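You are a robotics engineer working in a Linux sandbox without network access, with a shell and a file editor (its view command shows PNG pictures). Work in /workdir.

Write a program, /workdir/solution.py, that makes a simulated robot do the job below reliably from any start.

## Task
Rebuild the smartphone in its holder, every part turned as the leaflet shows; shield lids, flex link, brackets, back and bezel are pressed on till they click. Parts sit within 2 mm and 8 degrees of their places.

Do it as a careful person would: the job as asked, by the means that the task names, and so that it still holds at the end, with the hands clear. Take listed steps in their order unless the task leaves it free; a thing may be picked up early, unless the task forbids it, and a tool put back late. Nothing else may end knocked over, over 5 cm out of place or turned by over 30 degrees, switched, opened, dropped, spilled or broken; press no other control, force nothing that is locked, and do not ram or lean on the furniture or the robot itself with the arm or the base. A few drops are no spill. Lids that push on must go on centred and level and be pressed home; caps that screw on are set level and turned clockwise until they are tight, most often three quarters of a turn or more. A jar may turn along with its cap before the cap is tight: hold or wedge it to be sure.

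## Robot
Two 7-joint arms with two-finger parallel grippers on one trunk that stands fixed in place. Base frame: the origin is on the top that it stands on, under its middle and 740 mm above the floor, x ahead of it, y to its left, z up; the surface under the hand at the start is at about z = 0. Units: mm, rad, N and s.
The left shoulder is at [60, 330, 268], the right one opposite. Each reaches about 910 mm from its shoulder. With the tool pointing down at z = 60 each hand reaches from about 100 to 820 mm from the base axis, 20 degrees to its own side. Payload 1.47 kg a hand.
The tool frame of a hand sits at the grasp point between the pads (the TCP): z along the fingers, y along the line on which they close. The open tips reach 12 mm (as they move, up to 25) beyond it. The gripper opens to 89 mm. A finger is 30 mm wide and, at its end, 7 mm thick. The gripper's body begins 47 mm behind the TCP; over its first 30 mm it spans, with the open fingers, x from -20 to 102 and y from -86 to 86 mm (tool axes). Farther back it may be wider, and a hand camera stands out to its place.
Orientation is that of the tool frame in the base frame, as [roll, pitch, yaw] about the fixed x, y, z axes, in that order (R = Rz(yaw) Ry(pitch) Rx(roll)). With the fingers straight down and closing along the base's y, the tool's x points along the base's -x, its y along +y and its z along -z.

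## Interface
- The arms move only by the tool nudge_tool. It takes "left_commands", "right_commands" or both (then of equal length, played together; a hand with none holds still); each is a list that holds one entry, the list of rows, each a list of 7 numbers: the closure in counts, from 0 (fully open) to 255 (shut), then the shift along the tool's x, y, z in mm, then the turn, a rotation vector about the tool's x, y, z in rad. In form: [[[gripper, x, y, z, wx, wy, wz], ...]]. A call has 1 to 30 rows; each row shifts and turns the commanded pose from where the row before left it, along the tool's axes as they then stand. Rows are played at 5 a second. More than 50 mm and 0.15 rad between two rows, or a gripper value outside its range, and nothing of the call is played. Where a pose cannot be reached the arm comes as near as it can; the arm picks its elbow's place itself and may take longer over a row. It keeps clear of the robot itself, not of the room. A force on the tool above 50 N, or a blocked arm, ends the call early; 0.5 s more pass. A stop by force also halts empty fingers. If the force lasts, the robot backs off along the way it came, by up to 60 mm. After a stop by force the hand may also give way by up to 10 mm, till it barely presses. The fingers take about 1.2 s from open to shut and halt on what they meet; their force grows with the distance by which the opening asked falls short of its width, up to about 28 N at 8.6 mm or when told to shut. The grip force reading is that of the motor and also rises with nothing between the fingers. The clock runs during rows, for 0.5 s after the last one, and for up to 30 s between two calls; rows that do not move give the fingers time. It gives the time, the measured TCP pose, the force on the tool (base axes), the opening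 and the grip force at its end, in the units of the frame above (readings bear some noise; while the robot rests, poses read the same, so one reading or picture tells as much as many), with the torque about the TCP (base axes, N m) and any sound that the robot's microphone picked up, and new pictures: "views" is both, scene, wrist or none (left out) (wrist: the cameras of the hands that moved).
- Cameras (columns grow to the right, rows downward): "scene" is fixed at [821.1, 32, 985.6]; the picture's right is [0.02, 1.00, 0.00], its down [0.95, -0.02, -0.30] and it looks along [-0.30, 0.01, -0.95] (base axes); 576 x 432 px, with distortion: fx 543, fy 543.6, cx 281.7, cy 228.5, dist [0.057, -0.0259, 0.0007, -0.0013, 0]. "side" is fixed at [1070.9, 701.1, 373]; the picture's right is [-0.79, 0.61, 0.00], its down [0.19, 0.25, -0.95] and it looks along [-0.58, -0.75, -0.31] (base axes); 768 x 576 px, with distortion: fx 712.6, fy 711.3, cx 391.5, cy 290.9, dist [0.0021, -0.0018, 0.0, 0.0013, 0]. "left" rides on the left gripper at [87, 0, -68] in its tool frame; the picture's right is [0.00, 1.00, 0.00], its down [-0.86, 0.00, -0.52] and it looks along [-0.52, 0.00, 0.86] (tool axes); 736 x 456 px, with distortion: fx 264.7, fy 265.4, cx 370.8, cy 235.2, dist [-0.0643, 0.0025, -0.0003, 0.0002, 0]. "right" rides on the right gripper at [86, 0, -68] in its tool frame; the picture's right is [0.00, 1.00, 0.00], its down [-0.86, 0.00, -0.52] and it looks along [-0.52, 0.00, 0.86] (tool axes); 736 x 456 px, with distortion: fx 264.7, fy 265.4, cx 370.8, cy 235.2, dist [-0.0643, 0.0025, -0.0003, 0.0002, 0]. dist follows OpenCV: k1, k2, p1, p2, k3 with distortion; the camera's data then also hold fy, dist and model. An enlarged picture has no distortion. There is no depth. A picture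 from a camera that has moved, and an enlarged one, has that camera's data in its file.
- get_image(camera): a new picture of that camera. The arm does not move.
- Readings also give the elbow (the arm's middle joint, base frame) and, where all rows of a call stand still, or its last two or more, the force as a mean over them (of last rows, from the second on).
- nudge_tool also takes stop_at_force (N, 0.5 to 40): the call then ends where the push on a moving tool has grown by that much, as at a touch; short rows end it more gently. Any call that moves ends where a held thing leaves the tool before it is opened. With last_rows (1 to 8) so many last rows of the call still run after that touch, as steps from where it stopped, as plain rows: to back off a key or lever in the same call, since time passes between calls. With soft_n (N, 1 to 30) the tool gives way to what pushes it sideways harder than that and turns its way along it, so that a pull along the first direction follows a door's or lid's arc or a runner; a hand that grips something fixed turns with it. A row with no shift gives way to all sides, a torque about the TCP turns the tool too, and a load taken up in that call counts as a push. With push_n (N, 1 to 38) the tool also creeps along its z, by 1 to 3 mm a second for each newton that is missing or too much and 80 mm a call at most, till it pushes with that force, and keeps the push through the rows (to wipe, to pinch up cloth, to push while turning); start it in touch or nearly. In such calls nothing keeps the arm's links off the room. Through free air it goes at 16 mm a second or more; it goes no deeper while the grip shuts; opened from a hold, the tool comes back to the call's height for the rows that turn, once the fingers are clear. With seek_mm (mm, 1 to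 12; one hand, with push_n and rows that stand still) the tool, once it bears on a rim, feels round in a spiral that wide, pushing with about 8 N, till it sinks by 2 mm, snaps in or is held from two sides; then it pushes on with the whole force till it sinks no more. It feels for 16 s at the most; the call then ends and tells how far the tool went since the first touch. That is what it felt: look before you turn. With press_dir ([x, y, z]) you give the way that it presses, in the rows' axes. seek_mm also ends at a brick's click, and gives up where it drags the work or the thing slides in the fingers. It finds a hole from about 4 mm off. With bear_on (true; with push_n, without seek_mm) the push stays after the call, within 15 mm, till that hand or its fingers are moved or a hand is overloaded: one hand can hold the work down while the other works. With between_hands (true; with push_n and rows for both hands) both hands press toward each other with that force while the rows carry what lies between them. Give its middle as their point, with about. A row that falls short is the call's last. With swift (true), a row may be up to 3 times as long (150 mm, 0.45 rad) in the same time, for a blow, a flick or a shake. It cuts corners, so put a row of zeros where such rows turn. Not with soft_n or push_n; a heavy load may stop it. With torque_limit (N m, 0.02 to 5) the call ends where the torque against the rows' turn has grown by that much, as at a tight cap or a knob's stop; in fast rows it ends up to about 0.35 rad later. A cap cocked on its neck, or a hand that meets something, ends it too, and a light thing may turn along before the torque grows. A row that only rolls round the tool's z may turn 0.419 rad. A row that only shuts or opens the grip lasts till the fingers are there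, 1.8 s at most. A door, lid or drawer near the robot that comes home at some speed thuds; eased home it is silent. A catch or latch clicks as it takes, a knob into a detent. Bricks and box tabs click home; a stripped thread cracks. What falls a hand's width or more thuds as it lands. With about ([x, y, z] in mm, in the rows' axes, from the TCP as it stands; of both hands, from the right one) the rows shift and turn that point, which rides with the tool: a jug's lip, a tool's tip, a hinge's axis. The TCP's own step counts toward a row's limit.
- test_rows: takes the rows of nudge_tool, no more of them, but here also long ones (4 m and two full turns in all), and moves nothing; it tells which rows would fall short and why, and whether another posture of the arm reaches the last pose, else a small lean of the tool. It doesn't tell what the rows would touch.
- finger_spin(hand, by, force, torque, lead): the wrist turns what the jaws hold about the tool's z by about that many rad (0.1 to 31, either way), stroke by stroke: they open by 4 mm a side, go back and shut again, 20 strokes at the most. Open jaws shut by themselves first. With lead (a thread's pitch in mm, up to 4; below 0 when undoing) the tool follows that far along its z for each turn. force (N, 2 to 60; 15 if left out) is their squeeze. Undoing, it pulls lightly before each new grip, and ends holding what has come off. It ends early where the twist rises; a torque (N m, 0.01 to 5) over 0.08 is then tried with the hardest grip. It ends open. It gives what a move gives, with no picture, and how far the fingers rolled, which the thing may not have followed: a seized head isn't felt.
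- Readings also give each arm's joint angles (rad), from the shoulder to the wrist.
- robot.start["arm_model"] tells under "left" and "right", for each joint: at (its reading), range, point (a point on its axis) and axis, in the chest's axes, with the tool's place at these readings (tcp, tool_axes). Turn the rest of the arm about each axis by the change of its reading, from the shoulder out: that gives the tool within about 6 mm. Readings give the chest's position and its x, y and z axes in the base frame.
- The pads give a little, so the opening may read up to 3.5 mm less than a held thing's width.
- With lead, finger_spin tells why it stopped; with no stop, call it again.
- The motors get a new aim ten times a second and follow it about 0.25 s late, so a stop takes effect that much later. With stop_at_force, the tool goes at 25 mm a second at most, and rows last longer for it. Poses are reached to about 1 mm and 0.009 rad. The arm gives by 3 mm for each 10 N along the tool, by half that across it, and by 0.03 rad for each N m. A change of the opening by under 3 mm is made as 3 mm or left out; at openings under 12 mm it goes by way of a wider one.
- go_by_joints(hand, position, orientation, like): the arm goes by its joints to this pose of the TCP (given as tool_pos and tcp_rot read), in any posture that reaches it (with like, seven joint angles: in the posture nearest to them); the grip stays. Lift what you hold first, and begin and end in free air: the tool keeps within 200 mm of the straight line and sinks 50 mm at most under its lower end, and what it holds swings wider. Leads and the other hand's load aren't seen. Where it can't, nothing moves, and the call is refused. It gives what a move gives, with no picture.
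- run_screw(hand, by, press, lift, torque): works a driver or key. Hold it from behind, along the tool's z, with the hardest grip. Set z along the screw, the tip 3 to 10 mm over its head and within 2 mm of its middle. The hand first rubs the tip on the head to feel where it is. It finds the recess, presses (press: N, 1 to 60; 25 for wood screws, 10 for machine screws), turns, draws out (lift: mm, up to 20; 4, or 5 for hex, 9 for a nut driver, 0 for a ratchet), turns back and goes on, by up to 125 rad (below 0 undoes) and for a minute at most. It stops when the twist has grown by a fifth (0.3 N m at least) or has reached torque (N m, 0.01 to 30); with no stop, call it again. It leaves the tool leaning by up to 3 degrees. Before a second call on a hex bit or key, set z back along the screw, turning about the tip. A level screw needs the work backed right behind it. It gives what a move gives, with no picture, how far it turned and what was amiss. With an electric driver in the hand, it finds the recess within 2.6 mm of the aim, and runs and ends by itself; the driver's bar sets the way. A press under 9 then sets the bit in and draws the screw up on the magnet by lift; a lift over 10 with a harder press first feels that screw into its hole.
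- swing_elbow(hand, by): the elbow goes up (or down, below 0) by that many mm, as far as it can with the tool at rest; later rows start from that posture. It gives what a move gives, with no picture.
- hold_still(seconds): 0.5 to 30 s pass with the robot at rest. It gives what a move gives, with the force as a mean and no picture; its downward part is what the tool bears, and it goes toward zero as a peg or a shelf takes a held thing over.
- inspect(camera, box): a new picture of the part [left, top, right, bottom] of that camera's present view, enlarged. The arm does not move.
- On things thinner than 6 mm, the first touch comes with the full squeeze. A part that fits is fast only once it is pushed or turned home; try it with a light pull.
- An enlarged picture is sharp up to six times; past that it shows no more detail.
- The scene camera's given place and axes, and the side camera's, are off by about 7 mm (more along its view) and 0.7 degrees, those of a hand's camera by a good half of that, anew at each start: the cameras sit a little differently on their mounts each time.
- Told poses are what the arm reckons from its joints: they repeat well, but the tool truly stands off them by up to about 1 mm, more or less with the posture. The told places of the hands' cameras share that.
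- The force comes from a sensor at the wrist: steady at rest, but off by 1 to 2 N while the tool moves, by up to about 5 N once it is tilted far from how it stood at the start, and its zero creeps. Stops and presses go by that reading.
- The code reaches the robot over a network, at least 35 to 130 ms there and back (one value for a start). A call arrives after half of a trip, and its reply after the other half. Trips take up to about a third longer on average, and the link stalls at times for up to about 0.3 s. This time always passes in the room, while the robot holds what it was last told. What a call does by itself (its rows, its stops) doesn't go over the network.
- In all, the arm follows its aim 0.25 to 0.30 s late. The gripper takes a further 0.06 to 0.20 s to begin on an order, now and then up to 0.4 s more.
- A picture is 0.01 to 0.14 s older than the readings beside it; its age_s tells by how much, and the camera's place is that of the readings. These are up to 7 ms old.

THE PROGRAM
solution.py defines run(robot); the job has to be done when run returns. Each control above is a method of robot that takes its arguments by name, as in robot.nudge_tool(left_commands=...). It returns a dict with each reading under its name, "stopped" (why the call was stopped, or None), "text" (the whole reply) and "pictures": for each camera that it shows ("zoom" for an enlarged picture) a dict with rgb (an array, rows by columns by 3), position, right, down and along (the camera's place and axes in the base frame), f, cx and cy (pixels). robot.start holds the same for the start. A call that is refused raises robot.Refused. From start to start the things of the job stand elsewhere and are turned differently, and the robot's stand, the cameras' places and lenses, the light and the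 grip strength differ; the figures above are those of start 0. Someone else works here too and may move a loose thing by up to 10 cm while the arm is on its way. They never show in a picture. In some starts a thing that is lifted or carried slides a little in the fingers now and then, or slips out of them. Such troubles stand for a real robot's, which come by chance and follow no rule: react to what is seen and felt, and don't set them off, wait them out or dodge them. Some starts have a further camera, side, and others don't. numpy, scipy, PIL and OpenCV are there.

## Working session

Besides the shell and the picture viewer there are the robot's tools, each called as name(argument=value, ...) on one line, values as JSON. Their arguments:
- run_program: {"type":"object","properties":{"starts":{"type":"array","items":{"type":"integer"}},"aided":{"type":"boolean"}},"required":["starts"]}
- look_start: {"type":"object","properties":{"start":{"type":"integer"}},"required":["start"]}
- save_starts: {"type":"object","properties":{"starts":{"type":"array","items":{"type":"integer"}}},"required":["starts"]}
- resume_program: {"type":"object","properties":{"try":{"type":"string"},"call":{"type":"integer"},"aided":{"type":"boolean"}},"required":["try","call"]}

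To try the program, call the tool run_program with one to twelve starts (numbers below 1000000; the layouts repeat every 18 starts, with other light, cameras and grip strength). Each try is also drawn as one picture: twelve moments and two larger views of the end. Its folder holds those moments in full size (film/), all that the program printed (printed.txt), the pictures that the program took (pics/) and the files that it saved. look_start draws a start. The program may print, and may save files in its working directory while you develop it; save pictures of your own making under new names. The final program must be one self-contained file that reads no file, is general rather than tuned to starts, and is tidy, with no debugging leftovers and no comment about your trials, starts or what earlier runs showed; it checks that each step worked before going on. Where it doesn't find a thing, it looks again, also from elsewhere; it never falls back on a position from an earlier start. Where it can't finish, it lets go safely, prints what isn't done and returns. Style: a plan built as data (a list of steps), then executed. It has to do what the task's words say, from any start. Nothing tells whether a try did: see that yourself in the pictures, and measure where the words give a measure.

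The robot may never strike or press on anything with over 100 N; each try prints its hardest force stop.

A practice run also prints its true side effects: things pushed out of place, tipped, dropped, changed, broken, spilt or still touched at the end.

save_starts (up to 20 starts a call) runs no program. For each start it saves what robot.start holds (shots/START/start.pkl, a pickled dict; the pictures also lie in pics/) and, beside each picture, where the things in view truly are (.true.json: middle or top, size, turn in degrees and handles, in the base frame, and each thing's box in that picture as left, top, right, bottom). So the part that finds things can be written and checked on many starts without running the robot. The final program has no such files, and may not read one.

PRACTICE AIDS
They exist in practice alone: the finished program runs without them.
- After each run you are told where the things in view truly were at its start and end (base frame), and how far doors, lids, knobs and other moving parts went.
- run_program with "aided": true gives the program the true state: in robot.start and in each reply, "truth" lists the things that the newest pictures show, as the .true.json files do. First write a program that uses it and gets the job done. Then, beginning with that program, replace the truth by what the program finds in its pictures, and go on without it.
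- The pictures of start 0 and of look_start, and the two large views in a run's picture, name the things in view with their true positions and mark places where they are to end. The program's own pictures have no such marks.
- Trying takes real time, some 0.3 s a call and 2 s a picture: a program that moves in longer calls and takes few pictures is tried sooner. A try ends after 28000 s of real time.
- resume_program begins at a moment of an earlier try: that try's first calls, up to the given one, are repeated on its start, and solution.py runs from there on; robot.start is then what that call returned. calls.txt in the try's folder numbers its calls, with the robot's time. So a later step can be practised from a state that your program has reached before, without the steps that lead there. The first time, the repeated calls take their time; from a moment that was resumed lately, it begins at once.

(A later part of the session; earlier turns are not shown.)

```bash
cd /workdir; cat src/a_geom.py src/b_model.py
```

```text
"""Rebuild the smartphone in its holder, step by step as the leaflet shows."""
import itertools
from dataclasses import dataclass
from functools import cached_property, partial

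import cv2
import numpy as np
from scipy.spatial.transform import Rotation


class Setback(Exception):
    """A step did not work and may be tried anew."""


# ---------------------------------------------------------------- geometry

X, Y, Z = np.eye(3)


def unit(v):
    return v / np.maximum(np.linalg.norm(v, axis=-1, keepdims=True), 1e-12)


def turn(rotvec):
    return cv2.Rodrigues(np.asarray(rotvec, float))[0]


def rotvec_of(R):
    return Rotation.from_matrix(R).as_rotvec()


def wrap(angle, period=2 * np.pi):
    return (angle + period / 2) % period - period / 2


def apart(a, b):
    """The distance between two places as seen from above."""
    return np.hypot(a[0] - b[0], a[1] - b[1])


class Pose:
    """A rigid placement: axes R and origin p."""

    def __init__(self, p=(0, 0, 0), R=np.eye(3)):
        self.p, self.R = np.array(p, float), np.array(R, float)

    def __matmul__(self, other):
        return Pose(self.p + self.R @ other.p, self.R @ other.R)

    def __call__(self, points):
        return np.asarray(points, float) @ self.R.T + self.p

    @property
    def inv(self):
        return Pose(-self.R.T @ self.p, self.R.T)

    @property
    def yaw(self):
        return np.arctan2(self.R[1, 0], self.R[0, 0])

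    @property
    def tilt(self):
        return np.arccos(np.clip(self.R[2, 2], -1, 1))

    def moved(self, shift, rotvec=(0, 0, 0)):
        """Shifted and turned about its own origin, both in the outer axes."""
        return Pose(self.p + shift, turn(rotvec) @ self.R)


def flat(x, y, z, yaw=0.0):
    return Pose((x, y, z), turn(yaw * Z))


@dataclass
class Block:
    """An oriented box that hides things or stands in the way."""
    pose: Pose
    half: np.ndarray

    def corners(self):
        return self.pose(np.array(list(itertools.product((-1, 1), repeat=3))) * self.half)

    def distance(self, points):
        return np.linalg.norm(np.maximum(np.abs(self.pose.inv(points)) - self.half, 0), axis=-1)

    def crossed(self, points, eye, margin=0.0):
        """Which of the lines from the points to the eye pass through the box."""
        local = self.pose.inv
        a = local(points)
        d = local(eye) - a
        d[np.abs(d) < 1e-9] = 1e-9
        t = np.stack([(s * (self.half + margin) - a) / d for s in (-1, 1)])
        enter, leave = t.min(0).max(1), t.max(0).min(1)
        return (enter < leave) & (leave > 0) & (enter < 1)

    def headroom(self, points, margin):
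        """How far the points can sink before one that is within margin of the box's outline meets its top."""
        local = flat(*self.pose.p, self.pose.yaw).inv
        half = np.abs(local.R @ self.pose.R) @ self.half
        q = local(points)
        return np.min(q[np.all(np.abs(q[:, :2]) < half[:2] + margin, axis=1), 2], initial=np.inf) - half[2]


def headroom(points, blocks, margin):
    middle = points.mean(0)
    radius = np.linalg.norm(points - middle, axis=1).max() + 2 * margin
    return min((b.headroom(points, margin) for b in blocks
                if np.hypot(*(b.pose.p - middle)[:2]) < radius + np.linalg.norm(b.half)), default=np.inf)


def block(pose, lo, hi):
    lo, hi = np.array(lo, float), np.array(hi, float)
    return Block(pose @ Pose((lo + hi) / 2), np.abs(hi - lo) / 2)


class View:
    """An undistorted picture from a hand's camera, with the boxes that stand before it."""

    def __init__(self, picture, tool, camera, zoom, blocks):
        self.tool, self.told_f, self.blocks = tool, picture["f"], blocks
        self.centre = np.array([picture["cx"], picture["cy"]])
        self.rgb = cv2.GaussianBlur(np.asarray(picture["rgb"], np.float32), (0, 0), 0.7)
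        self.size = np.array(self.rgb.shape[1::-1])
        self.correct(camera, zoom)

    @cached_property
    def field(self):
        return cv2.GaussianBlur(edge_field(np.sqrt(self.rgb + 10), 0.02), (0, 0), 2)

    def correct(self, camera, zoom):
        self.pose, self.f = self.tool @ camera, self.told_f * zoom

    def project(self, points):
        q = (points - self.pose.p) @ self.pose.R
        return self.centre + self.f * q[..., :2] / np.maximum(q[..., 2:], 1.0)

    def on_plane(self, pixels, z):
        q = (np.atleast_2d(pixels) - self.centre) / self.f
        d = np.column_stack([q, np.ones(len(q))]) @ self.pose.R.T
        return self.pose.p + d * (z - self.pose.p[2]) / np.minimum(d[:, 2:], -1e-3)

    def pixels_per_mm(self, point):
        return self.f / max((point - self.pose.p) @ self.pose.R[:, 2], 1.0)

    def inside(self, pixels, border=4):
        return np.all((pixels > border) & (pixels < self.size - 1 - border), axis=-1)

    def sees(self, points, blocks=(), margin=0.4):
        seen = self.inside(self.project(points))
        for b in (*self.blocks, *blocks):
            seen &= ~b.crossed(points, self.pose.p, margin)
        return seen

    def hidden(self, pixels):
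        """Which pixels show the boxes that stand before the camera."""
        mask = np.zeros(self.size[::-1], np.uint8)
        for b in self.blocks:
            outline = cv2.convexHull(np.clip(self.project(b.corners()), -9999, 9999).astype(np.int32))
            cv2.fillConvexPoly(mask, outline, 1)
        cells = np.clip(pixels, 0, self.size - 1).astype(int)
        return cv2.dilate(mask, np.ones((9, 9)))[cells[..., 1], cells[..., 0]] > 0

    def sample(self, pixels):
        shape = pixels.shape[:-1]
        grid = pixels.reshape(shape[0], -1, 2).astype(np.float32)
        out = cv2.remap(self.rgb, grid, None, cv2.INTER_LINEAR, borderMode=cv2.BORDER_REPLICATE)
        return out.reshape(*shape, 3)


# ---------------------------------------------------------------- shapes and their edges

@dataclass
class Box:
    """A solid piece of a thing; bevel is the radius of its edges, corner that of its outline."""
    x: float
    y: float
    w: float
    h: float
    z0: float
    z1: float
    colour: str = None
    bevel: float = 0.0
    corner: float = 0.0
    outline: bool = True


@dataclass
class Mark:
    """A flat patch on top of a thing: a rectangle, or a disc of diameter w where h is None."""
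    x: float
    y: float
    w: float
    h: float
    z: float
    colour: str = None
    sides: str = "+x-x+y-y"

    def holds(self, points, margin):
        d = np.abs(points[:, :2] - (self.x, self.y))
        if self.h is None:
            return np.hypot(*d.T) < self.w / 2 + margin
        return np.all(d < np.array([self.w, self.h]) / 2 + margin, axis=1)


def spread(length, step):
    count = max(2, int(round(length / step)))
    return ((np.arange(count) + 0.5) / count - 0.5) * length


class Shape:
    """The edges and colours by which a thing is recognised. Its origin is the middle of its underside."""

    def __init__(self, *pieces, step=None):
        self.boxes = [p for p in pieces if isinstance(p, Box)]
        self.marks = [p for p in pieces if isinstance(p, Mark)]
        lo = np.min([(b.x - b.w / 2, b.y - b.h / 2, b.z0) for b in self.boxes], axis=0)
        hi = np.max([(b.x + b.w / 2, b.y + b.h / 2, b.z1) for b in self.boxes], axis=0)
        self.size, self.middle = hi - lo, (hi + lo) / 2
        self.radius = np.hypot(*self.size[:2]) / 2
        step = step or float(np.clip(self.radius / 14, 0.7, 2.0))
        rows = []
        for index, piece in enumerate(pieces):
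            edges = self._box_edges if isinstance(piece, Box) else self._mark_edges
            rows += [np.hstack([*row, index]) for row in edges(piece, step)]
        rows = np.array(rows)
        self.point, self.along, self.face_a, self.face_b = (rows[:, i:i + 3] for i in (0, 3, 6, 9))
        self.bevel, self.is_mark, self.piece = rows[:, 12], rows[:, 13] > 0, rows[:, 14].astype(int)
        self.pieces = pieces
        self.opaque = [(pieces.index(box), own) for box, own in zip(self.boxes, self.blocks(Pose()))
                       if len(self.boxes) > 1 and (box.outline or box.colour)]
        rows = np.array([np.hstack([*row, index]) for index, piece in enumerate(pieces) if piece.colour
                         for row in self._surface(piece, 1.5 * step)]).reshape(-1, 7)
        for index, mark in enumerate(pieces):
            if isinstance(mark, Mark):
                rows = rows[~(mark.holds(rows, 0.4) & (rows[:, 5] > 0) & (rows[:, 6] < index))]
        self.dot, self.facing, self.owner = rows[:, :3], rows[:, 3:6], rows[:, 6].astype(int)

    @staticmethod
    def _surface(piece, step):
        if isinstance(piece, Mark):
            dots = np.array([(piece.x + x, piece.y + y, piece.z) for x in spread(piece.w - 0.8, step)
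                             for y in spread((piece.h or piece.w) - 0.8, step)])
            return [(dot, Z) for dot in dots[piece.holds(dots, -0.4)]]
        middle = np.array([piece.x, piece.y, (piece.z0 + piece.z1) / 2])
        size = np.array([piece.w, piece.h, piece.z1 - piece.z0])
        return [(middle + sign * size * out / 2 + a * np.roll(out, 1) + b * np.roll(out, 2), sign * out)
                for out in np.eye(3) for sign in (-1, 1)
                for a in spread(0.85 * size @ np.roll(out, 1), step) for b in spread(0.85 * size @ np.roll(out, 2), step)]

    @staticmethod
    def _box_edges(box, step):
        if not box.outline:
            return
        middle = np.array([box.x, box.y, (box.z0 + box.z1) / 2])
        half = np.array([box.w, box.h, box.z1 - box.z0]) / 2
        corner = max(box.corner, box.bevel)
        for k, (i, j) in enumerate(((1, 2), (0, 2), (0, 1))):
            radius, end = (corner, box.bevel) if k == 2 else (box.bevel, corner)
            length = 2 * (half[k] - end) - 0.6
            if length < 1.0:
                continue
            for si, sj in itertools.product((-1, 1), repeat=2):
                a, b, along = si * np.eye(3)[i], sj * np.eye(3)[j], np.eye(3)[k]
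                base = middle + a * (half[i] - radius) + b * (half[j] - radius)
                for t in spread(length, step):
                    yield base + t * along, along, a, b, radius, 0

    @staticmethod
    def _mark_edges(mark, step):
        middle = np.array([mark.x, mark.y, mark.z])
        if mark.h is None:
            for angle in spread(2 * np.pi, min(2 * step / mark.w, 1.0)):
                out = np.array([np.cos(angle), np.sin(angle), 0])
                yield middle + out * mark.w / 2, np.cross(Z, out), Z, out, 0, 1
            return
        for name, out, depth, length in (("+x", X, mark.w, mark.h), ("-x", -X, mark.w, mark.h),
                                         ("+y", Y, mark.h, mark.w), ("-y", -Y, mark.h, mark.w)):
            if name in mark.sides:
                for t in spread(length - min(1.0, length / 3), step):
                    yield middle + out * depth / 2 + t * np.cross(Z, out), np.cross(Z, out), Z, out, 0, 1

    def bounds(self, pose):
        return Block(pose @ Pose(self.middle), self.size / 2)

    def blocks(self, pose):
        return [block(pose, (b.x - b.w / 2, b.y - b.h / 2, b.z0), (b.x + b.w / 2, b.y + b.h / 2, b.z1))
                for b in self.boxes]

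    def contour(self, eye):
        """Index, place and outward direction of the edge points that show from an eye in the shape's axes."""
        sight = unit(eye - self.point)
        a, b = np.sum(sight * self.face_a, 1), np.sum(sight * self.face_b, 1)
        shown = np.where(self.is_mark, a > 0.2, a * b < 0)
        out = unit(np.cross(self.along, sight))
        out *= np.sign(np.sum(out * (self.face_b + self.face_a * ~self.is_mark[:, None]), 1))[:, None]
        points = self.point + out * self.bevel[:, None]
        index = np.flatnonzero(shown & self._clear(points + 0.3 * (sight + out), self.piece, eye))
        return index, points[index], out[index]

    def _clear(self, points, owners, eye):
        clear = np.ones(len(points), bool)
        for index, own in self.opaque:
            clear &= ~own.crossed(points, eye, -0.1) | (owners == index)
        return clear

    def colours(self, view, pose, blocks=()):
        """For each coloured piece that shows: the name of its colour, and the colours that the view has there."""
        eye = pose.inv(view.pose.p)
        shown = (np.sum(unit(eye - self.dot) * self.facing, 1) > 0.3) & self._clear(self.dot, self.owner, eye)
        shown &= view.sees(pose(self.dot), blocks)
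        return [(self.pieces[index].colour, view.sample(view.project(pose(self.dot[shown & (self.owner == index)]))))
                for index in np.unique(self.owner[shown])]


@dataclass
class Edges:
    """Edge points of a shape and where a view shows them."""
    view: View
    trust: np.ndarray
    points: np.ndarray
    normals: np.ndarray
    found: np.ndarray
    weight: np.ndarray

    def misses(self, pose):
        return np.sum((self.view.project(pose(self.points)) - self.found) * self.normals, 1)


def find_edges(view, shape, pose, reach, blocks=()):
    """Look across every visible edge of the shape, up to reach pixels away, for the step in colour."""
    index, points, out = shape.contour(pose.inv(view.pose.p))
    seen = view.sees(pose(points), blocks)
    index, points, out = index[seen], points[seen], out[seen]
    pixels = view.project(pose(points))
    if not len(index):
        return Edges(view, np.zeros(0), points, pixels, pixels, np.zeros(0))
    along = unit(view.project(pose(points + 0.1 * shape.along[index])) - pixels)
    normals = along[:, ::-1] * (1, -1)
    normals *= np.sign(np.sum((view.project(pose(points + out)) - pixels) * normals, 1))[:, None]
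    t = np.arange(-np.ceil(reach) - 1.5, np.ceil(reach) + 1.6, 0.5)
    line = pixels[:, None] + normals[:, None] * t[:, None]
    profile = sum(view.sample(line + k * along[:, None]) for k in (-2, -1, 0, 1, 2)) / 5
    slope = np.linalg.norm(profile[:, 3:] - profile[:, :-3], axis=2)
    t = (t[3:] + t[:-3]) / 2
    left, peak, right = slope[:, :-2], slope[:, 1:-1], slope[:, 2:]
    merit = np.where((peak >= left) & (peak >= right), np.sqrt(peak) * np.exp(-0.5 * (t[1:-1] / reach) ** 2), 0)
    row, k = np.arange(len(index)), merit.argmax(1)
    left, peak, right = left[row, k], peak[row, k], right[row, k]
    shift = t[1:-1][k] + 0.5 * np.clip(0.5 * (left - right) / np.minimum(left - 2 * peak + right, -1e-6), -1, 1)
    weight = np.clip((peak - 3) / 9, 0, 1) * (merit[row, k] > 0)
    trust = np.where(shape.is_mark[index], 1, 0.4)
    return Edges(view, trust, points, normals, pixels + normals * shift[:, None], weight)


def solve(misses, x, weight, prior, scale, rounds=2):
    """Robust least squares: misses(x) in pixels, with prior(x) in standard deviations."""
    for _ in range(rounds):
        def both(y):
            return np.concatenate([misses(y), prior(y)])
        r = both(x)
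        J = np.column_stack([(both(x + 1e-5 * e) - r) / 1e-5 for e in np.eye(len(x))])
        step, w = np.zeros(len(x)), np.ones(len(r))
        for _ in range(5):
            w[:len(weight)] = weight / (1 + ((r + J @ step)[:len(weight)] / scale) ** 2) / scale ** 2 / 4
            step = -np.linalg.solve(J.T @ (J * w[:, None]) + 1e-9 * np.eye(len(x)), J.T @ (w * r))
        x = x + step
    return x


def fit(views, shape, pose, slack=(3, 3, 3, 0.1, 0.1, 0.2), reaches=(6, 3, 2, 1.5), blocks=(), riders=()):
    """The pose at which the shape's edges match the views, and the share of them that do.

    slack tells how far (mm, rad, outer axes) the answer may stray from the given pose;
    riders are further shapes, each with its place on the first.
    """
    members = [(shape, Pose()), *riders]
    middle = Pose(shape.middle)

    def placed(x):
        return (pose @ middle).moved(x[:3], x[3:]) @ middle.inv

    def misses(x):
        whole = placed(x)
        return np.concatenate([e.misses(whole @ place) for e, place in edges])

    x = np.zeros(6)
    for reach in reaches:
        solids = [member.blocks(placed(x) @ place) for member, place in members]
        edges = [(find_edges(view, member, placed(x) @ place, reach,
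                             [*blocks, *(b for other in solids if other is not own for b in other)]), place)
                 for view in views for (member, place), own in zip(members, solids)]
        weight = np.concatenate([e.weight * e.trust for e, _ in edges])
        if len(weight) < 8:
            return pose, 0.0
        x = solve(misses, x, weight, lambda y: y / slack, reach / 3, rounds=1)
    hits = [e.weight * (np.abs(e.misses(placed(x) @ place)) < 0.8 + 0.12 * e.view.pixels_per_mm(pose.p))
            for e, place in edges]
    return placed(x), float(np.concatenate(hits).mean())


NEUTRAL = np.array([-0.06, 0.02])
HUES = {"black": (0, 0), "silver": (0, 0), "white": (0, 0), "gold": (0.17, -0.72), "copper": (0.43, -0.62),
        "red": (0.9, 0), "purple": (0.2, 0.42), "blue": (-0.28, 0.4), "teal": (-0.8, 0), "green": (-0.4, -0.16)}


def likeness(name, rgb):
    """How well (0 to 1) colours suit their name; glare may wash a colour out."""
    hue, light = np.array(HUES[name]), rgb.max(1)
    tint = np.log((rgb[:, ::2] + 8) / (rgb[:, 1:2] + 8)) - NEUTRAL
    strength = np.clip(tint @ hue / (hue @ hue + 1e-9), np.interp(light, (190, 245), (0.5, 0)), 1.8)
    suits = np.exp(-0.5 * np.sum((tint - strength[:, None] * hue) ** 2, 1) / (0.16 + 0.1 * strength * np.linalg.norm(hue)) ** 2)
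    if name == "black":
        return suits * np.interp(light, (120, 190), (1, 0))
    return suits * (1 if hue.any() else np.interp(light, (50, 100), (0, 1)))


def colour_score(views, shape, pose, blocks=()):
    """How well the views show the shape's colours in their places; small pieces count for more than their size."""
    pieces = [likeness(*piece) for view in views for piece in shape.colours(view, pose, blocks)]
    weights = np.sqrt([len(piece) for piece in pieces])
    return float(weights @ [piece.mean() for piece in pieces] / weights.sum()) if pieces else 0.0
```

```bash
cd /workdir; cat src/c_parts.py src/f_grasp.py src/j_plan.py
```

```text
# ---------------------------------------------------------------- the phone, as the leaflet shows it
# Places are in the frame's axes: x to the right, y to the top end, z up from the frame's face.

POCKET_DEPTH, PLAY, BOARD_TOP, GUIDE_HEIGHT = 2.2, 0.25, 3.2, 2.1
FRAME_HEIGHT, STAND_HEIGHT = 26.0, 9.0
SIGNS = (-1, 1)


@dataclass(eq=False)
class Part:
    """A part and how it goes in."""
    name: str
    shape: Shape
    seat: tuple
    turns: int = 2                  # ways round that look alike
    clicks: bool = False
    tippy: bool = False             # a finger that meets it may flip it out of its seat
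    depth: float = 3.5              # how far the finger tips reach down its sides
    rim: float = POCKET_DEPTH       # height of the walls that guide it
    sides: tuple = (0, 1, 2, 3)     # quarter turns of the hand in which it may be taken
    spots: tuple = ((0, 0),)        # where it is pressed
    body: Box = None                # what the fingers take
    top: float = None               # height at which it is pressed
    foot: tuple = None              # what goes between the walls

    def __post_init__(self):
        self.body = self.body or self.shape.boxes[0]
        self.foot = self.foot or (self.body.w, self.body.h)
        self.top = self.top or self.shape.size[2]

    def seats(self):
        return [flat(*self.seat, 2 * np.pi * k / self.turns) for k in range(self.turns)]

    @property
    def large(self):
        return self.shape.radius > 20

    def corners(self):
        return np.array([(i * self.foot[0] / 2, j * self.foot[1] / 2, 0) for i in SIGNS for j in SIGNS])

    def misfit(self, pose, goal):
        """The largest sideways error of a corner of its foot."""
        return np.abs(goal.inv(pose(self.corners())) - self.corners())[:, :2].max()

    def offset(self, pose):
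        """How far a corner of its foot is from its place, given its pose in the frame's axes; height counts less."""
        errors = (seat.inv(pose(self.corners())) - self.corners() for seat in self.seats())
        return min(np.abs(error * (1, 1, 0.65)).max() for error in errors)


def guide(x, y, w, h, z, height=GUIDE_HEIGHT, colour=None):
    return Box(x, y, w, h, z, z + height, colour, outline=False)


def corner_guides(x, y, w, h, z, height=GUIDE_HEIGHT, colour=None):
    return [piece for i in SIGNS for j in SIGNS for piece in (
        guide(x + i * (w / 2 + 1), y + j * (h / 2 - 0.6), 1.4, 4.4, z, height, colour),
        guide(x + i * (w / 2 - 0.6), y + j * (h / 2 + 1), 4.4, 1.4, z, height, colour))]


def socket(y):
    return [Mark(0, y, 10.05, 2.6, BOARD_TOP + 0.1, "gold"),
            *(guide(i * 6.5, y, 1.4, 7, BOARD_TOP, colour="black") for i in SIGNS)]


def module(name, x, y, w, h, height, colour, *marks):
    shape = Shape(Box(0, 0, w, h, 0, height, colour, bevel=0.85), *marks)
    return Part(name, shape, (x, y, -POCKET_DEPTH), turns=4 if w == h else 2, tippy=True)


def board(name, x, y, w, h, rim, colour, *pieces):
    shape = Shape(Box(0, 0, w + 2 * rim, h + 2 * rim, POCKET_DEPTH, BOARD_TOP, colour, bevel=0.3, corner=1.3),
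                  Box(0, 0, w, h, 0, POCKET_DEPTH, outline=False), *pieces)
    return Part(name, shape, (x, y, -POCKET_DEPTH), turns=1, depth=2.8, sides=(1, 3), foot=(w, h))


def lid(name, x, w, h, colour):
    shape = Shape(Box(0, 0, w, h, 0, 3, colour, bevel=0.6),
                  *(Mark(i * (w / 2 - 3), j * (h / 2 - 3), 1.2, None, 3.05) for i in SIGNS for j in SIGNS))
    return Part(name, shape, (x, 39, BOARD_TOP - POCKET_DEPTH), clicks=True, depth=3.1)


def bracket(name, y, h, colour):
    shape = Shape(Box(0, 0, 59.4, h, 4.4, 5.4, colour, bevel=0.2),
                  *(Box(i * 28.7, 0, 2, h, 0, 4.4, colour, bevel=0.2) for i in SIGNS))
    return Part(name, shape, (0, y, 0), clicks=True, sides=(1, 3), body=Box(0, 0, 59.4, h, 0, 5.4))


EARPIECE = module("earpiece", 20.5, 59, 12, 9, 5, "white", Mark(0, 0, 8.05, 5.05, 5.1, "black"))
FRONT_CAMERA = module("front camera", 8, 59, 8, 10, 6, "black", Mark(0, 0, 5.05, 6.05, 6.1, "copper"))
WIDE_CAMERA = module("wide camera", -4.5, 59, 12, 12, 5.5, "gold", Box(0, 0, 7, 7, 5.5, 6.8, outline=False),
                     Mark(0, 0, 9, None, 6.3, "black"), Mark(0, 0, 4.2, None, 6.8, "blue"))
MAIN_CAMERA = module("main camera", -20, 59, 14, 14, 5.5, "silver", Box(0, 0, 9, 9, 5.5, 6.8, outline=False),
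                     Mark(0, 0, 11, None, 6.3, "black"), Mark(0, 0, 5.2, None, 6.8, "blue"))
CHARGING_BOARD = board("charging board", 0, -57, 20, 14, 1, "blue", *socket(4),
                       Box(0, -5.5, 8.9, 6.9, BOARD_TOP, 6, "silver", bevel=0.9))
JACK = module("headphone jack", 19, -57, 9, 16, 6, "blue", Mark(0, 0, 3.05, 12.05, 6.1, "gold"))
RINGER = module("ringer", -20, -57, 13, 16, 6, "black", Mark(0, 0, 9.05, 11.05, 6.1, "silver"))
VIBRATOR = module("vibration unit", 23, -35, 10, 13, 5, "silver", Mark(0, 0, 10, 3.05, 5.1, "red", "+y-y"))
ANTENNA = module("antenna", 23, -14.5, 8, 20, 5, "purple", Mark(0, 0, 2.05, 16.05, 5.1, "gold"))
FINGERPRINT = module("fingerprint sensor", 23, 6, 11, 11, 5, "gold", Mark(0, 0, 8, None, 5.1, "black"))
MAIN_BOARD = board("main board", 0, 34, 50, 26, 2, "green", *socket(-10.5),
                   Mark(-13, 5, 14.05, 9.05, BOARD_TOP + 0.1, "black"),
                   Mark(14, 5, 9.05, 7.05, BOARD_TOP + 0.1, "black"),
                   *corner_guides(-13, 5, 20, 13, BOARD_TOP, colour="gold"),
                   *corner_guides(14, 5, 15, 11, BOARD_TOP, colour="gold"))
BATTERY = Part("battery", Shape(Box(0, 0, 42, 60, 0, 5, "black", bevel=0.8), Mark(0, 26.5, 42, 7, 5.1, "gold", "-y")),
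               (-6, -15, -POCKET_DEPTH), turns=1)
FLEX = Part("flex link", Shape(*(Box(0, i * 38.25, 11, 7, 0, 3, "black", bevel=0.4) for i in SIGNS),
                               *(Mark(0, i * 38.25, 9.05, 5.05, 3.1, "silver") for i in SIGNS),
                               Box(0, 0, 9, 69.5, 2.5, 2.9, outline=False), Mark(0, 0, 9, 69.5, 2.9, "copper", "+x-x")),
            (0, -14.75, BOARD_TOP - POCKET_DEPTH), clicks=True, depth=3.3, sides=(1, 3),
            spots=((0, 0), (0, 38.25), (0, -38.25)), foot=(11, 83.5))
SMALL_LID = lid("small shield lid", 14, 15, 11, "copper")
LARGE_LID = lid("large shield lid", -13, 20, 13, "silver")
BLACK_BRACKET = bracket("black bracket", -53, 14, "black")
SILVER_BRACKET = bracket("silver bracket", 23.5, 8.6, "silver")
BACK = Part("back", Shape(Box(0, 0, 64, 140, 0, 6.7, "teal", bevel=0.5, corner=2.5),
                          Mark(-20, 59, 11, None, 6.75, "black"), Mark(-4.5, 59, 8.9, None, 6.75, "black"),
                          Mark(23, 6, 9, None, 6.75), *corner_guides(-12.25, 59, 33, 17, 6.7, 1.4)),
            (0, 0, 0), turns=1, clicks=True, depth=5, top=6.7)
BEZEL = Part("bezel", Shape(Box(0, 0, 33, 17, 0, 2.6, "black", bevel=0.5, corner=3),
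                            *(Mark(i * 7.75, 0, d, None, z) for i in SIGNS for d, z in ((11.1, 2.6), (7.8, 3.0)))),
             (-12.25, 59, 6.7), clicks=True, depth=3.1, rim=1.4)

LEAFLET = [
    (EARPIECE, FRONT_CAMERA, WIDE_CAMERA, MAIN_CAMERA),
    (CHARGING_BOARD, JACK, RINGER),
    (VIBRATOR, ANTENNA, FINGERPRINT),
    (MAIN_BOARD,),
    (BATTERY,),
    (SMALL_LID, LARGE_LID, FLEX),
    (BLACK_BRACKET, SILVER_BRACKET),
    (BACK,),
    (BEZEL,),
]
PARTS = [part for panel in LEAFLET for part in panel]

FRAME = Shape(
    Box(0, 0, 64, 140, -6, 0, outline=False),
    Box(0, 0, 110, 190, -26, -14, bevel=0.85, corner=6),
    *(Box(0, i * 76, 39, 12, -14, -1, outline=False) for i in SIGNS),
    Box(0, -91, 16, 18, -14, 2, outline=False),
    *(guide(i * 30, y, 1.4, 4, 0) for i in SIGNS for y in (48, -43)),
    *(guide(i * 12, j * 68, 3.2, 1.4, 0) for i in SIGNS for j in SIGNS),
    *(Mark(*p.seat[:2], p.foot[0] + 2 * PLAY, p.foot[1] + 2 * PLAY, 0) for p in PARTS if not p.clicks),
    step=1.5)
HOLDER = Shape(*FRAME.pieces, Mark(0, 0, 68, 144, 0), step=2)

SHEET = Shape(Box(0, 0, 420, 297, 0, 0.1, outline=False), Mark(0, 0, 420, 297, 0), step=8)
SHEET_LEAN = Pose(10 * Z, turn(np.pi / 2 * Z) @ turn(1.035 * X)) @ Pose((0, 148.5, 0))


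# ---------------------------------------------------------------- choosing grasps

PICK_GAP, RELEASE_GAP, SQUEEZE = 5.0, 3.0, 2.0
STEEPEST = 1.25


@dataclass
class Grasp:
    """How the hand holds a part: the tool's pose in the part's axes, and where the part is then taken."""
    tool: Pose
    width: float
    cost: float
    gap: float = PICK_GAP
    spare: float = 0.6      # how much higher the fingers may stay
    seat: Pose = None       # None: the part is only set aside
    lift: float = 0.0       # how far above its seat the fingers come to rest on something
    floor: float = 0.0      # how far above its seat they have to stay, lest they upset a neighbour
    pitch: float = 0.0      # how far the hand tips as it sets it aside


def seat_grasps(part, blocks, tippy):
    """The grasps on a part that lies flat, rated by how far the fingers let it go in (frame axes)."""
    body = part.body
    for side in part.sides:
        width = (body.h, body.w)[side % 2]
        for offset in np.arange(-10.5, 11, 1.5) if width + PICK_GAP < FULL_WIDTH else ():
            tool = upright(body.x, body.y, body.z1 - part.depth + tip_length(width), side * np.pi / 2)
            tool = tool @ Pose((offset, 0, 0))
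            soles = tool(finger_soles(width, RELEASE_GAP))
            for seat in part.seats():
                lift = max(0.0, -headroom(seat(soles), blocks, 0.3))
                floor = 1.2 - headroom(seat(soles), tippy, 0.3)
                height = max(lift, floor, part.rim - 1.4)
                room = min((b.distance(seat(soles) + height * Z).min() for b in tippy), default=np.inf)
                cost = 0.003 * offset ** 2 + height + max(0, 2 - room)
                yield Grasp(tool, width, cost, seat=seat, lift=lift, floor=floor)


def rough_grasps(part, pose):
    """The grasps that bring a part, however it lies, to a bare place and a step nearer to lying flat.

    A part on its side or back is taken at the fingers' corner, so that the tipped hand can set it down.
    """
    body = part.body
    corners = block(pose, (body.x - body.w / 2, body.y - body.h / 2, body.z0),
                    (body.x + body.w / 2, body.y + body.h / 2, body.z1)).corners()
    middle, up = corners.mean(0), pose.R[:, 2]
    for side in part.sides:
        axis, width = pose.R @ turn(side * np.pi / 2 * Z) @ Y, (body.h, body.w)[side % 2]
        if abs(axis[2]) > 0.5 or width + PICK_GAP > FULL_WIDTH:
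            continue
        top = corners[:, 2].max() - abs(axis[2]) * width
        depth = max(part.depth, 0.6 * (top - corners[:, 2].min()))
        tool = upright(*middle[:2], top - depth + tip_length(width), np.arctan2(-axis[0], axis[1]))
        lean = np.arctan2(up @ tool.R[:, 0], up[2])
        gap = np.ptp(corners @ tool.R[:, 1]) - width + PICK_GAP
        cost = 3 * abs(axis[2]) + (up[2] < -0.5) * (width < max(body.w, body.h))
        if abs(lean) < 0.87:
            options = [(offset, 0.0) for offset in np.arange(-12, 12.1, 1.5)]
        else:
            options = [(offset, STEEPEST) for offset in (10, 11.5)] if not -2.6 < lean < 0 else []
        for offset, pitch in options:
            yield Grasp(pose.inv @ tool @ Pose((offset, 0, 0)), width, cost + 0.004 * offset ** 2, gap,
                        spare=depth - min(part.depth, 3.5) + 0.6, pitch=pitch)


def presses_on(top, blocks):
    """Poses of the shut fingers on the spot top, each with the room that is left over other things."""
    for side in range(4):
        for offset in (0, -4, 4, -8, 8):
            tool = upright(top[0], top[1], top[2] + tip_length(0), side * np.pi / 2) @ Pose((offset, 0, 0))
            yield tool, min(headroom(tool(finger_soles(0)), blocks, 0.7), 0.8) - 0.02 * abs(offset)


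def swept(tool, grasp, points):
    """Which of the points lie under the open fingers."""
    x, y, _ = np.abs(tool.inv(points)).T
    return (x < 17.5) & (y > grasp.width / 2 - 1) & (y < (grasp.width + grasp.gap) / 2 + 8.5)


def best_step(tool, held, goal, part):
    """The step that brings a held part nearest to its goal, and the error that remains.

    The arm moves by whole millimetres and half degrees, so a slight lean makes up the fractions.
    """
    corners = part.corners()
    level = np.round(rotvec_of(goal.R @ (tool @ held).R.T) / ANGLE_STEP)
    steps = []
    for lean in itertools.product(range(-3, 4), range(-3, 4), range(-1, 2)):
        rotvec = (level + lean) * ANGLE_STEP
        pose = tool.moved(0, rotvec) @ held
        shift = np.round(goal.p - pose.p)
        errors = goal.inv(pose(corners) + shift) - corners
        error = np.abs(errors[:, :2]).max()
        steps.append((error + 0.15 * np.ptp(errors[:, 2]), error, shift, rotvec))
    return min(steps, key=lambda step: step[0])[1:]


# ---------------------------------------------------------------- the plan

def make_plan(bench, stock):
    """The job as a list of steps: what each achieves, how often it is tried, and its action with the arguments."""
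    def fit_part(part):
        Fitter(bench, stock, part).run()

    def review():
        displaced = bench.displaced()
        for part in displaced:
            bench.seated.remove(part)
            stock.expect(part, bench.frame @ Pose(part.seat))
        for part in displaced:
            fit_part(part)

    plan = [("find the leaflet", 1, bench.find_leaflet), ("find the holder", 2, bench.find_holder)]
    for arm in bench.arms:
        plan += [(f"gauge the {arm.side} camera", 3, bench.calibrate, arm.side),
                 (f"gauge the {arm.side} finger tips", 3, bench.gauge_tips)]
        plan += [("survey the table", 2, stock.survey, y) for y in STATIONS if y * arm.sign > 0]
    for panel in LEAFLET:
        plan += [(f"fit the {part.name}", 1, fit_part, part) for part in panel]
        if BACK not in panel and BEZEL not in panel:
            plan.append(("check the parts in the frame", 1, review))
    return plan


def carry_out(step):
    """Gives what went wrong at the last try, or None when the step is done."""
    _, tries, action, *arguments = step
    trouble = None
    for _ in range(tries):
        try:
            return action(*arguments)
        except Setback as setback:
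            trouble = setback
            log('STEP SETBACK', setback)  # DEV
    return trouble


def withdraw(bench):
    """Set down whatever a hand holds, and park both."""
    for arm in sorted(bench.arms, key=lambda each: each is not bench.arm):
        if arm.holding:
            arm.feel(arm.tip_height + 2)
            arm.grip(arm.width + 6)
        try:
            bench.park(arm)
        except Setback:
            arm.rise(100)


def run(robot):
    bench = Bench(robot)
    plan = make_plan(bench, Stock(bench))
    for number, step in enumerate(plan):
        trouble = carry_out(step)
        if trouble:
            print(f"Could not {step[0]}: {trouble}.")
            print("Not done:", "; ".join(dict.fromkeys(later[0] for later in plan[number:])))
            break
    else:
        print("The phone is rebuilt.")
    withdraw(bench)
```

```bash
cd /workdir; cat src/g_bench.py src/h_stock.py
```

```text
# ---------------------------------------------------------------- the bench: arms, leaflet and holder

STATIONS = (110, -110, 330, -330, 550, -550)
OTHER_STATIONS = (10, 220, -220, 440, -440)
NEAR, FAR, STRIP = 270, 730, 110


class Bench:
    """Knows where the holder stands and what is in it. One arm works at a time, and the other is parked."""

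    def __init__(self, robot):
        self.arms = [Arm(robot, side) for side in ("left", "right")]
        self.arm, self.parked = self.arms[0], set()
        self.frames, self.seated = {}, []

    @property
    def frame(self):
        """The frame's pose, as the working arm has it."""
        return self.frames[self.arm]

    @property
    def mat(self):
        return self.frame.p[2] - FRAME_HEIGHT

    @property
    def riders(self):
        return [(part.shape, Pose(part.seat)) for part in self.seated]

    @property
    def other(self):
        return next(arm for arm in self.arms if arm is not self.arm)

    @property
    def tippy(self):
        return [part.shape.bounds(Pose(part.seat)) for part in self.seated if part.tippy]

    def built(self, frame=Pose(), without=None):
        return FRAME.blocks(frame) + [b for part in self.seated if part is not without
                                      for b in part.shape.blocks(frame @ Pose(part.seat))]

    def on_holder(self, place, margin=0):
        return np.all(np.abs(self.frame.inv(place)[:2]) < FRAME.size[:2] / 2 + margin)

    def use(self, arm):
        for other in self.arms:
            if other is not arm:
                self.park(other)
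        self.parked.discard(arm)
        self.arm = arm
        return arm

    def arm_for(self, y):
        """The working arm if that line of the table suits it, else the other."""
        return self.use(self.arm if y * self.arm.sign > -60 else self.other)

    def park(self, arm):
        if arm not in self.parked:
            arm.travel(upright(360, 480 * arm.sign, 360, np.pi + 0.4 * arm.sign))
            self.parked.add(arm)

    def overview(self, y, reach):
        """A picture of the strip of table across y, from high above."""
        arm = self.arm
        arm.set_opening(FULL_WIDTH)
        arm.face(np.array([(NEAR + FAR) / 2, y, 0]), np.pi + arm.sign * np.pi / 2 * np.array(SIGNS), 300, 0, -0.33)
        return arm.look([(x, y + s * reach, 0) for x in (NEAR, FAR) for s in SIGNS], 0)

    def find_leaflet(self):
        """Learn where the leaflet stands, which the arms have to keep clear of."""
        arm = self.arm
        for x, y, z in ((330, 130, 450), (380, 220, 480), (380, 150, 400)):
            arm.travel(upright(x, y, z, np.pi, 0.25))
            view = arm.look([(250, side, height) for side in (-400, 600) for height in (0, 300)])
            sheet, score = find_sheet(view)
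            log('leaflet', fmt(sheet), round(score, 2)); keep('leaf', view, P=sheet)  # DEV
            if score > 0.5:
                for each in self.arms:
                    each.leaflet = block(sheet, (-210, -155, -8), (210, 148.5, 0))
                return
        raise Setback("the leaflet was not found")

    def find_holder(self):
        arm = self.use(self.arm)
        for y in arm.sign * np.array([80, -120, 280, 0]):
            plan = Plan(self.overview(y, 200), ((NEAR + FAR) / 2, y, FRAME_HEIGHT + 4), (280, 240), 1.6)
            guess = plan.search(HOLDER, [flat(*plan.middle, yaw) for yaw in spread(2 * np.pi, 0.04)], 1)[0][1]
            arm.face(guess.p, arm.outward(guess.p) + np.array([0, -1, 1]), 230, 0.1)
            view = arm.look_at(FRAME, guess, 25)
            frame, score = max((find_frame_near(view, guess.moved(0, yaw * Z), self.riders) for yaw in (0, np.pi)),
                               key=lambda item: item[1])
            log('holder', fmt(guess), fmt(frame), round(score, 2)); keep('holder', view, F=frame)  # DEV
            if score > 0.65:
                self.frames = self.frames or dict.fromkeys(self.arms, flat(*guess.p, frame.yaw))
                return self.note_frame(frame)
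        raise Setback("the holder was not found")

    def note_frame(self, seen):
        """The holder is loose: follow its slide over the mat."""
        slide = flat(*seen.p[:2], 0, seen.yaw) @ flat(*self.frame.p[:2], 0, self.frame.yaw).inv
        self.frames = {arm: slide @ frame for arm, frame in self.frames.items()}

    def sight_frame(self, view, blocks=()):
        """The frame's exact pose in a close view, or None where the holder has gone."""
        def fitted(start):
            return fit([view], FRAME, start, (1, 1, 0.06, 0.001, 0.001, 0.003), (9, 5, 2.5, 1.5), blocks, self.riders)

        frame, score = fitted(self.frame)
        if score < 0.7:
            starts = (self.frame @ flat(x, y, 0) for x in (-1.5, 0, 1.5) for y in (-1.5, 0, 1.5))
            frame, score = max(map(fitted, starts), key=lambda item: item[1])
        if apart(frame.p, self.frame.p) > 0.8:
            frame, score = fitted(Pose((*frame.p[:2], self.frame.p[2]), frame.R))
        log('   frame', frame.p - self.frame.p, round(np.degrees(wrap(frame.yaw - self.frame.yaw)), 2), round(score, 2))  # DEV
        if score < 0.5:
            keep('noframe', view, F=frame)  # DEV
            return None
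        self.note_frame(frame)
        return frame

    def sight_seat(self, view, frame, part):
        """How far a part is from its seat, as the view has it; infinite where it does not show there."""
        blocks = self.built(frame, part)
        seen, score = fit([view], part.shape, frame @ Pose(part.seat), (1, 1, 0.5, 0.1, 0.1, 0.1), (12, 6, 3, 2, 1.5), blocks)
        score *= colour_score([view], part.shape, seen, blocks) ** 0.7
        log('  seat', part.name, fmt((frame @ Pose(part.seat)).inv @ seen), round(part.offset(frame.inv @ seen), 2), round(score, 2))  # DEV
        return part.offset(frame.inv @ seen) if score > 0.35 else np.inf

    def look_down(self):
        """A picture of the holder from straight above, and the frame's pose in it."""
        arm = self.use(self.arm)
        arm.set_opening(FULL_WIDTH)
        for _ in range(2):
            arm.face(self.frame.p, self.frame.yaw + np.pi * np.arange(2), 165, 0)
            view = arm.look(self.frame([(32 * i, 70 * j, 0) for i in SIGNS for j in SIGNS]), 12)
            frame = self.sight_frame(view)
            if frame:
                keep('review', view, F=frame)  # DEV
                return view, frame
            self.find_holder()
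        raise Setback("the holder keeps moving")

    def displaced(self):
        """The parts that lie loose and uncovered in the frame and have left their seats."""
        view, frame = self.look_down()
        loose = [part for part in self.seated if not part.clicks and view.sees(
            frame(part.corners() + part.seat + part.shape.size[2] * Z), self.built(frame, part)).mean() > 0.6]
        return [part for part in loose if self.sight_seat(view, frame, part) > 1.15]

    def calibrate(self, side):
        """Learn where a hand's camera sits by looking at the frame from all round, and where its tips end."""
        arm = self.use(next(arm for arm in self.arms if arm.side == side))
        stations = [(-2.4, 0.3, 0.55, 170), (-1.9, 0, 0.7, 135), (-1.3, -0.35, -0.1, 150), (-0.6, 0, 0.25, 230),
                    (0.1, 0, 0.7, 130), (0.7, 0.3, 0.55, 190), (1.3, -0.35, -0.1, 150), (2.2, 0, 0.7, 135)]
        arm.set_opening(FULL_WIDTH)
        edges = []
        for wrist, pitch, slant, distance in stations:
            tools = (arm.viewpoint(self.frame.p, arm.outward(self.frame.p) + wrist, distance, s, pitch)
                     for s in (slant, slant - 0.3, slant + 0.3))
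            tool = next((tool for tool in tools if arm.strain(tool) < 2.5), None)
            if tool:
                arm.travel(tool)
                view = arm.look_at(FRAME, self.frame)
                seen, score = find_frame_near(view, self.frame)
                log('  cal view', seen.p - self.frame.p, round(score, 2))  # DEV
                if score > 0.7 and apart(seen.p, self.frame.p) < 18:
                    edges.append(find_edges(view, FRAME, seen, 1.5))
        if len(edges) < 5:
            self.find_holder()
            raise Setback(f"the {side} camera saw too little of the frame")
        self.frames[arm] = solve_camera(arm, self.frame, edges)
        log('cal', fmt(self.frame), arm.camera.p, arm.zoom, len(edges))  # DEV

    def gauge_tips(self):
        """Touch the frame, to learn where the finger tips are in the camera's pictures."""
        arm = self.arm
        arm.set_opening(0)
        arm.travel(min((self.frame @ upright(14, -14, tip_length(0) + 4, k * np.pi / 2) for k in (1, 3)), key=arm.strain))
        touched = arm.feel(7, stride=1)
        frame = self.sight_frame(arm.look_at(FRAME, self.frame))
        tips = arm.pose((0, 0, tip_length(0)))
        arm.set_opening(10)
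        arm.rise(20)
        if not (touched and frame):
            self.find_holder()
            raise Setback("the finger tips missed the frame")
        arm.tip_error = frame.inv(tips)[2]
        log('tip error', arm.tip_error)  # DEV


# ---------------------------------------------------------------- the loose parts

LIKELY, SURE = 0.3, 0.5


def odd_leans(part):
    return (0.2,) if part.large else (0.3, 0.65, np.pi / 2, np.pi)


class Stock:
    """Finds the loose parts: a survey from high above gives leads, and a close look settles each of them."""

    def __init__(self, bench):
        self.bench = bench
        self.leads, self.spots, self.bare, self.stands = [], [], [], {}

    @property
    def wanted(self):
        return [part for part in PARTS if part not in self.bench.seated]

    def blocks(self, without):
        return [b for part, lead in sort_out(self.leads).items() if part is not without and lead.score > SURE
                for b in part.shape.blocks(lead.pose)]

    def expect(self, part, pose):
        """The part has been taken from where it lay and should now be about there."""
        self.leads = [lead for lead in self.leads if lead.part is not part] + [Sighting(part, pose, 0.9)]

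    def clear(self, sighting):
        """Forget what was seen where the sighting is."""
        self.leads = [lead for lead in self.leads if lead.part is not sighting.part and not lead.rivals(sighting)]
        self.spots = [(place, view) for place, view in self.spots if not sighting.covers(place)]

    def survey(self, y):
        """Note the large parts, the small things and the bare places in the strip of table across y."""
        bench = self.bench
        arm = bench.use(bench.arms[int(y < 0)])
        view = bench.overview(y, STRIP + 30)
        middle, half = np.array([(NEAR + FAR) / 2, y, bench.mat]), np.array([(FAR - NEAR) / 2, STRIP + 5])
        self.leads = [lead for lead in self.leads if abs(lead.middle[1] - y) > STRIP - 10]
        self.spots, self.bare = ([item for item in items if abs(item[0][1] - y) > STRIP] for items in (self.spots, self.bare))
        for part in self.wanted:
            if part.large:
                self.leads += recognise([view], part, middle + (STAND_HEIGHT + part.shape.middle[2]) * Z, half - (20, 0))
        plan = Plan(view, middle + 4 * Z, half + 25, 1.0)
        self.bare += [(place, room) for place, room in plan.bare(12) if abs(place[1] - y) <= STRIP]
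        large = [lead for lead in sort_out(self.leads).values() if lead.part.large and lead.score > 0.65]
        places = [place for place in plan.spots() if np.all(np.abs(place - middle)[:2] < half)
                  and not bench.on_holder(place) and not any(lead.covers(place) for lead in large)
                  and (arm.leaflet.pose.inv(place)[2] > 0 or arm.leaflet.distance(place) > 100)]
        places.sort(key=lambda place: place[1])
        keep('over', view, y=y, spots=np.array(places), bare=self.bare)  # DEV
        while places:
            group = places[:1]
            for place in sorted(places[1:], key=lambda other: apart(other, group[0])):
                if np.all(np.ptp([*group, place], axis=0)[:2] < (135, 70)):
                    group.append(place)
            places = [place for place in places if not any(place is member for member in group)]
            zoom = arm.look(group, 22)
            keep('zoom', zoom, y=y, spots=np.array(group))  # DEV
            self.spots += [(place, zoom) for place in group]
            self.leads += [lead for place in group for part in self.wanted if not part.large
                           for lead in self.guess(part, place, zoom, (0,))]
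        self.leads = [lead for lead in self.leads if lead.score > LIKELY]
        log('survey', y, len(self.spots), [(l.part.name[:9], l.middle[:2].round(), round(l.score, 2)) for l in sort_out(self.leads).values() if abs(l.middle[1] - y) < 115])  # DEV

    def guess(self, part, place, view, leans):
        """Leads for a part at a spot, on the mat or, if it is of the kind that comes on one, on a stand."""
        height = self.bench.mat + STAND_HEIGHT * (part.clicks or part.turns == 1) + part.shape.middle[2]
        return recognise([view], part, np.array([*place[:2], height]), max(12, part.shape.radius), leans)

    def survey_holder(self, part):
        """Look for a part that has come to lie on the holder."""
        bench, frame = self.bench, self.bench.frame
        arm = bench.use(bench.arm)
        arm.set_opening(FULL_WIDTH)
        arm.face(frame.p, arm.outward(frame.p) + np.array([0, -1, 1]), 200, 0)
        view = arm.look_at(FRAME, frame, 20)
        keep('onholder', view)  # DEV
        for height in (-11, 4):
            for leans in ((0,), odd_leans(part)):
                self.leads += recognise([view], part, frame.p + height * Z, 110, leans, tries=4)

    def seek(self, part):
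        """The part's sighting from near by and the views behind it; looks ever farther afield."""
        last = max((lead for lead in self.leads if lead.part is part), key=lambda lead: lead.score, default=None)
        y = last.middle[1] if last else self.bench.frame.p[1]
        lines = [line for stations in (STATIONS, OTHER_STATIONS) for line in sorted(stations, key=lambda s: abs(s - y))]
        searches = [partial(self.survey, line) for line in (np.clip(y, -550, 550), *lines)]
        searches.insert(0 if last and self.bench.on_holder(last.middle, 10) else 1, partial(self.survey_holder, part))
        tried = []
        found = self.follow(part, SURE, 1 if last and last.score > 0.65 else 3)
        if not (found or last and last.score > 0.65):
            found = self.follow_odd(part, tried)
        for search in searches:
            if not found:
                search()
                found = self.follow(part, SURE) or self.follow_odd(part, tried)
        if not found:
            raise Setback("it was not found")
        return found

    def follow_odd(self, part, tried):
        """Try the spots that nothing else explains for the part lying askew."""
        known = [lead for lead in sort_out(self.leads).values() if lead.score > 0.65]
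        for place, view in self.spots:
            if not any(place is other for other in tried) and not any(lead.covers(place) for lead in known):
                tried.append(place)
                self.leads += self.guess(part, place, view, odd_leans(part))
        return self.follow(part, LIKELY)

    def follow(self, part, least, count=3):
        """Look closely at the part's best leads."""
        def promise(lead):
            rival = max((other.score for other in self.leads if other.part is not part and other.rivals(lead)), default=0)
            return lead.score - max(0, rival - lead.score)

        for _ in range(count):
            lead = max((lead for lead in self.leads if lead.part is part), key=promise, default=None)
            if not lead or promise(lead) < least:
                return None
            found = self.close_up(lead)
            if found:
                return found

    def close_up(self, lead):
        """Settle what lies at a lead; gives the sighting and the views if it is the lead's part."""
        bench, part, place = self.bench, lead.part, lead.middle
        arm = bench.arm_for(place[1])
        arm.set_opening(min(FULL_WIDTH, 30 + part.shape.radius))
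        rivals = {part} | {other.part for other in self.leads if other.rivals(lead) and other.score > 0.4}
        seated = [Sighting(each, bench.frame @ Pose(each.seat), 1) for each in bench.seated]
        blocks = bench.built(bench.frame) if bench.on_holder(place, 30) else []
        yaws = arm.outward(place) + np.array([0, 0.8, -0.8, 1.6, -1.6, 2.4, -2.4])
        views, found = [], []
        for spin, slant, leans in ((0, 0, None), (0, 0.55, (0,)), (1.2, 0.55, (0, *odd_leans(part)))):
            arm.face(place, yaws, 140 + 40 * slant + part.shape.radius, slant)
            views.append(arm.look([place], part.shape.radius + 25))
            keep('close', views[-1], part=part.name, P=lead.pose)  # DEV
            if leans:
                found = [sighting for each in rivals for lean in leans
                         for sighting in recognise(views, each, place, 14, (lean,), blocks)
                         if not any(np.linalg.norm(sighting.middle - s.middle) < 3 for s in seated)]
                face_up = {s.part for s in found if s.pose.tilt < 1 and s.score > SURE}
                found = sort_out(Sighting(s.part, s.pose, s.score - 0.08 * (s.pose.tilt > 0.03)) for s in found
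                                 if s.pose.tilt < 2.4 or s.part not in face_up)
                log('  close', part.name, place, [(s.part.name[:9], s.middle, round(np.degrees(s.pose.tilt)), round(s.score, 2)) for s in found.values()])  # DEV
                if part in found and found[part].score > 0.72:
                    break
            now = arm.outward(place) + wrap(heading(arm.aim) - arm.outward(place))
            yaws = now + (np.array([1.2, -1.2, 0.7, -0.7]) if leans else np.array([0, 0.8, -0.8, 1.6, -1.6]))
        self.leads = [other for other in self.leads if other.part is not part or not other.rivals(lead)]
        for sighting in found.values():
            if sighting.score > SURE:
                self.clear(sighting)
                self.leads.append(Sighting(sighting.part, sighting.pose, sighting.score + 0.3))
        return (found[part], views) if part in found and found[part].score > SURE else None

    def bare_places(self, part, near):
        """Places where the part can be set down, the best first."""
        others = self.blocks(part) + FRAME.blocks(self.bench.frame)
        need = part.shape.radius + 28
        rated = [(max(0, need - min(room, *(b.distance(place) for b in others))) / 4 + apart(place, near) / 150, place)
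                 for place, room in self.bare]
        return sorted(rated, key=lambda item: item[0])
```

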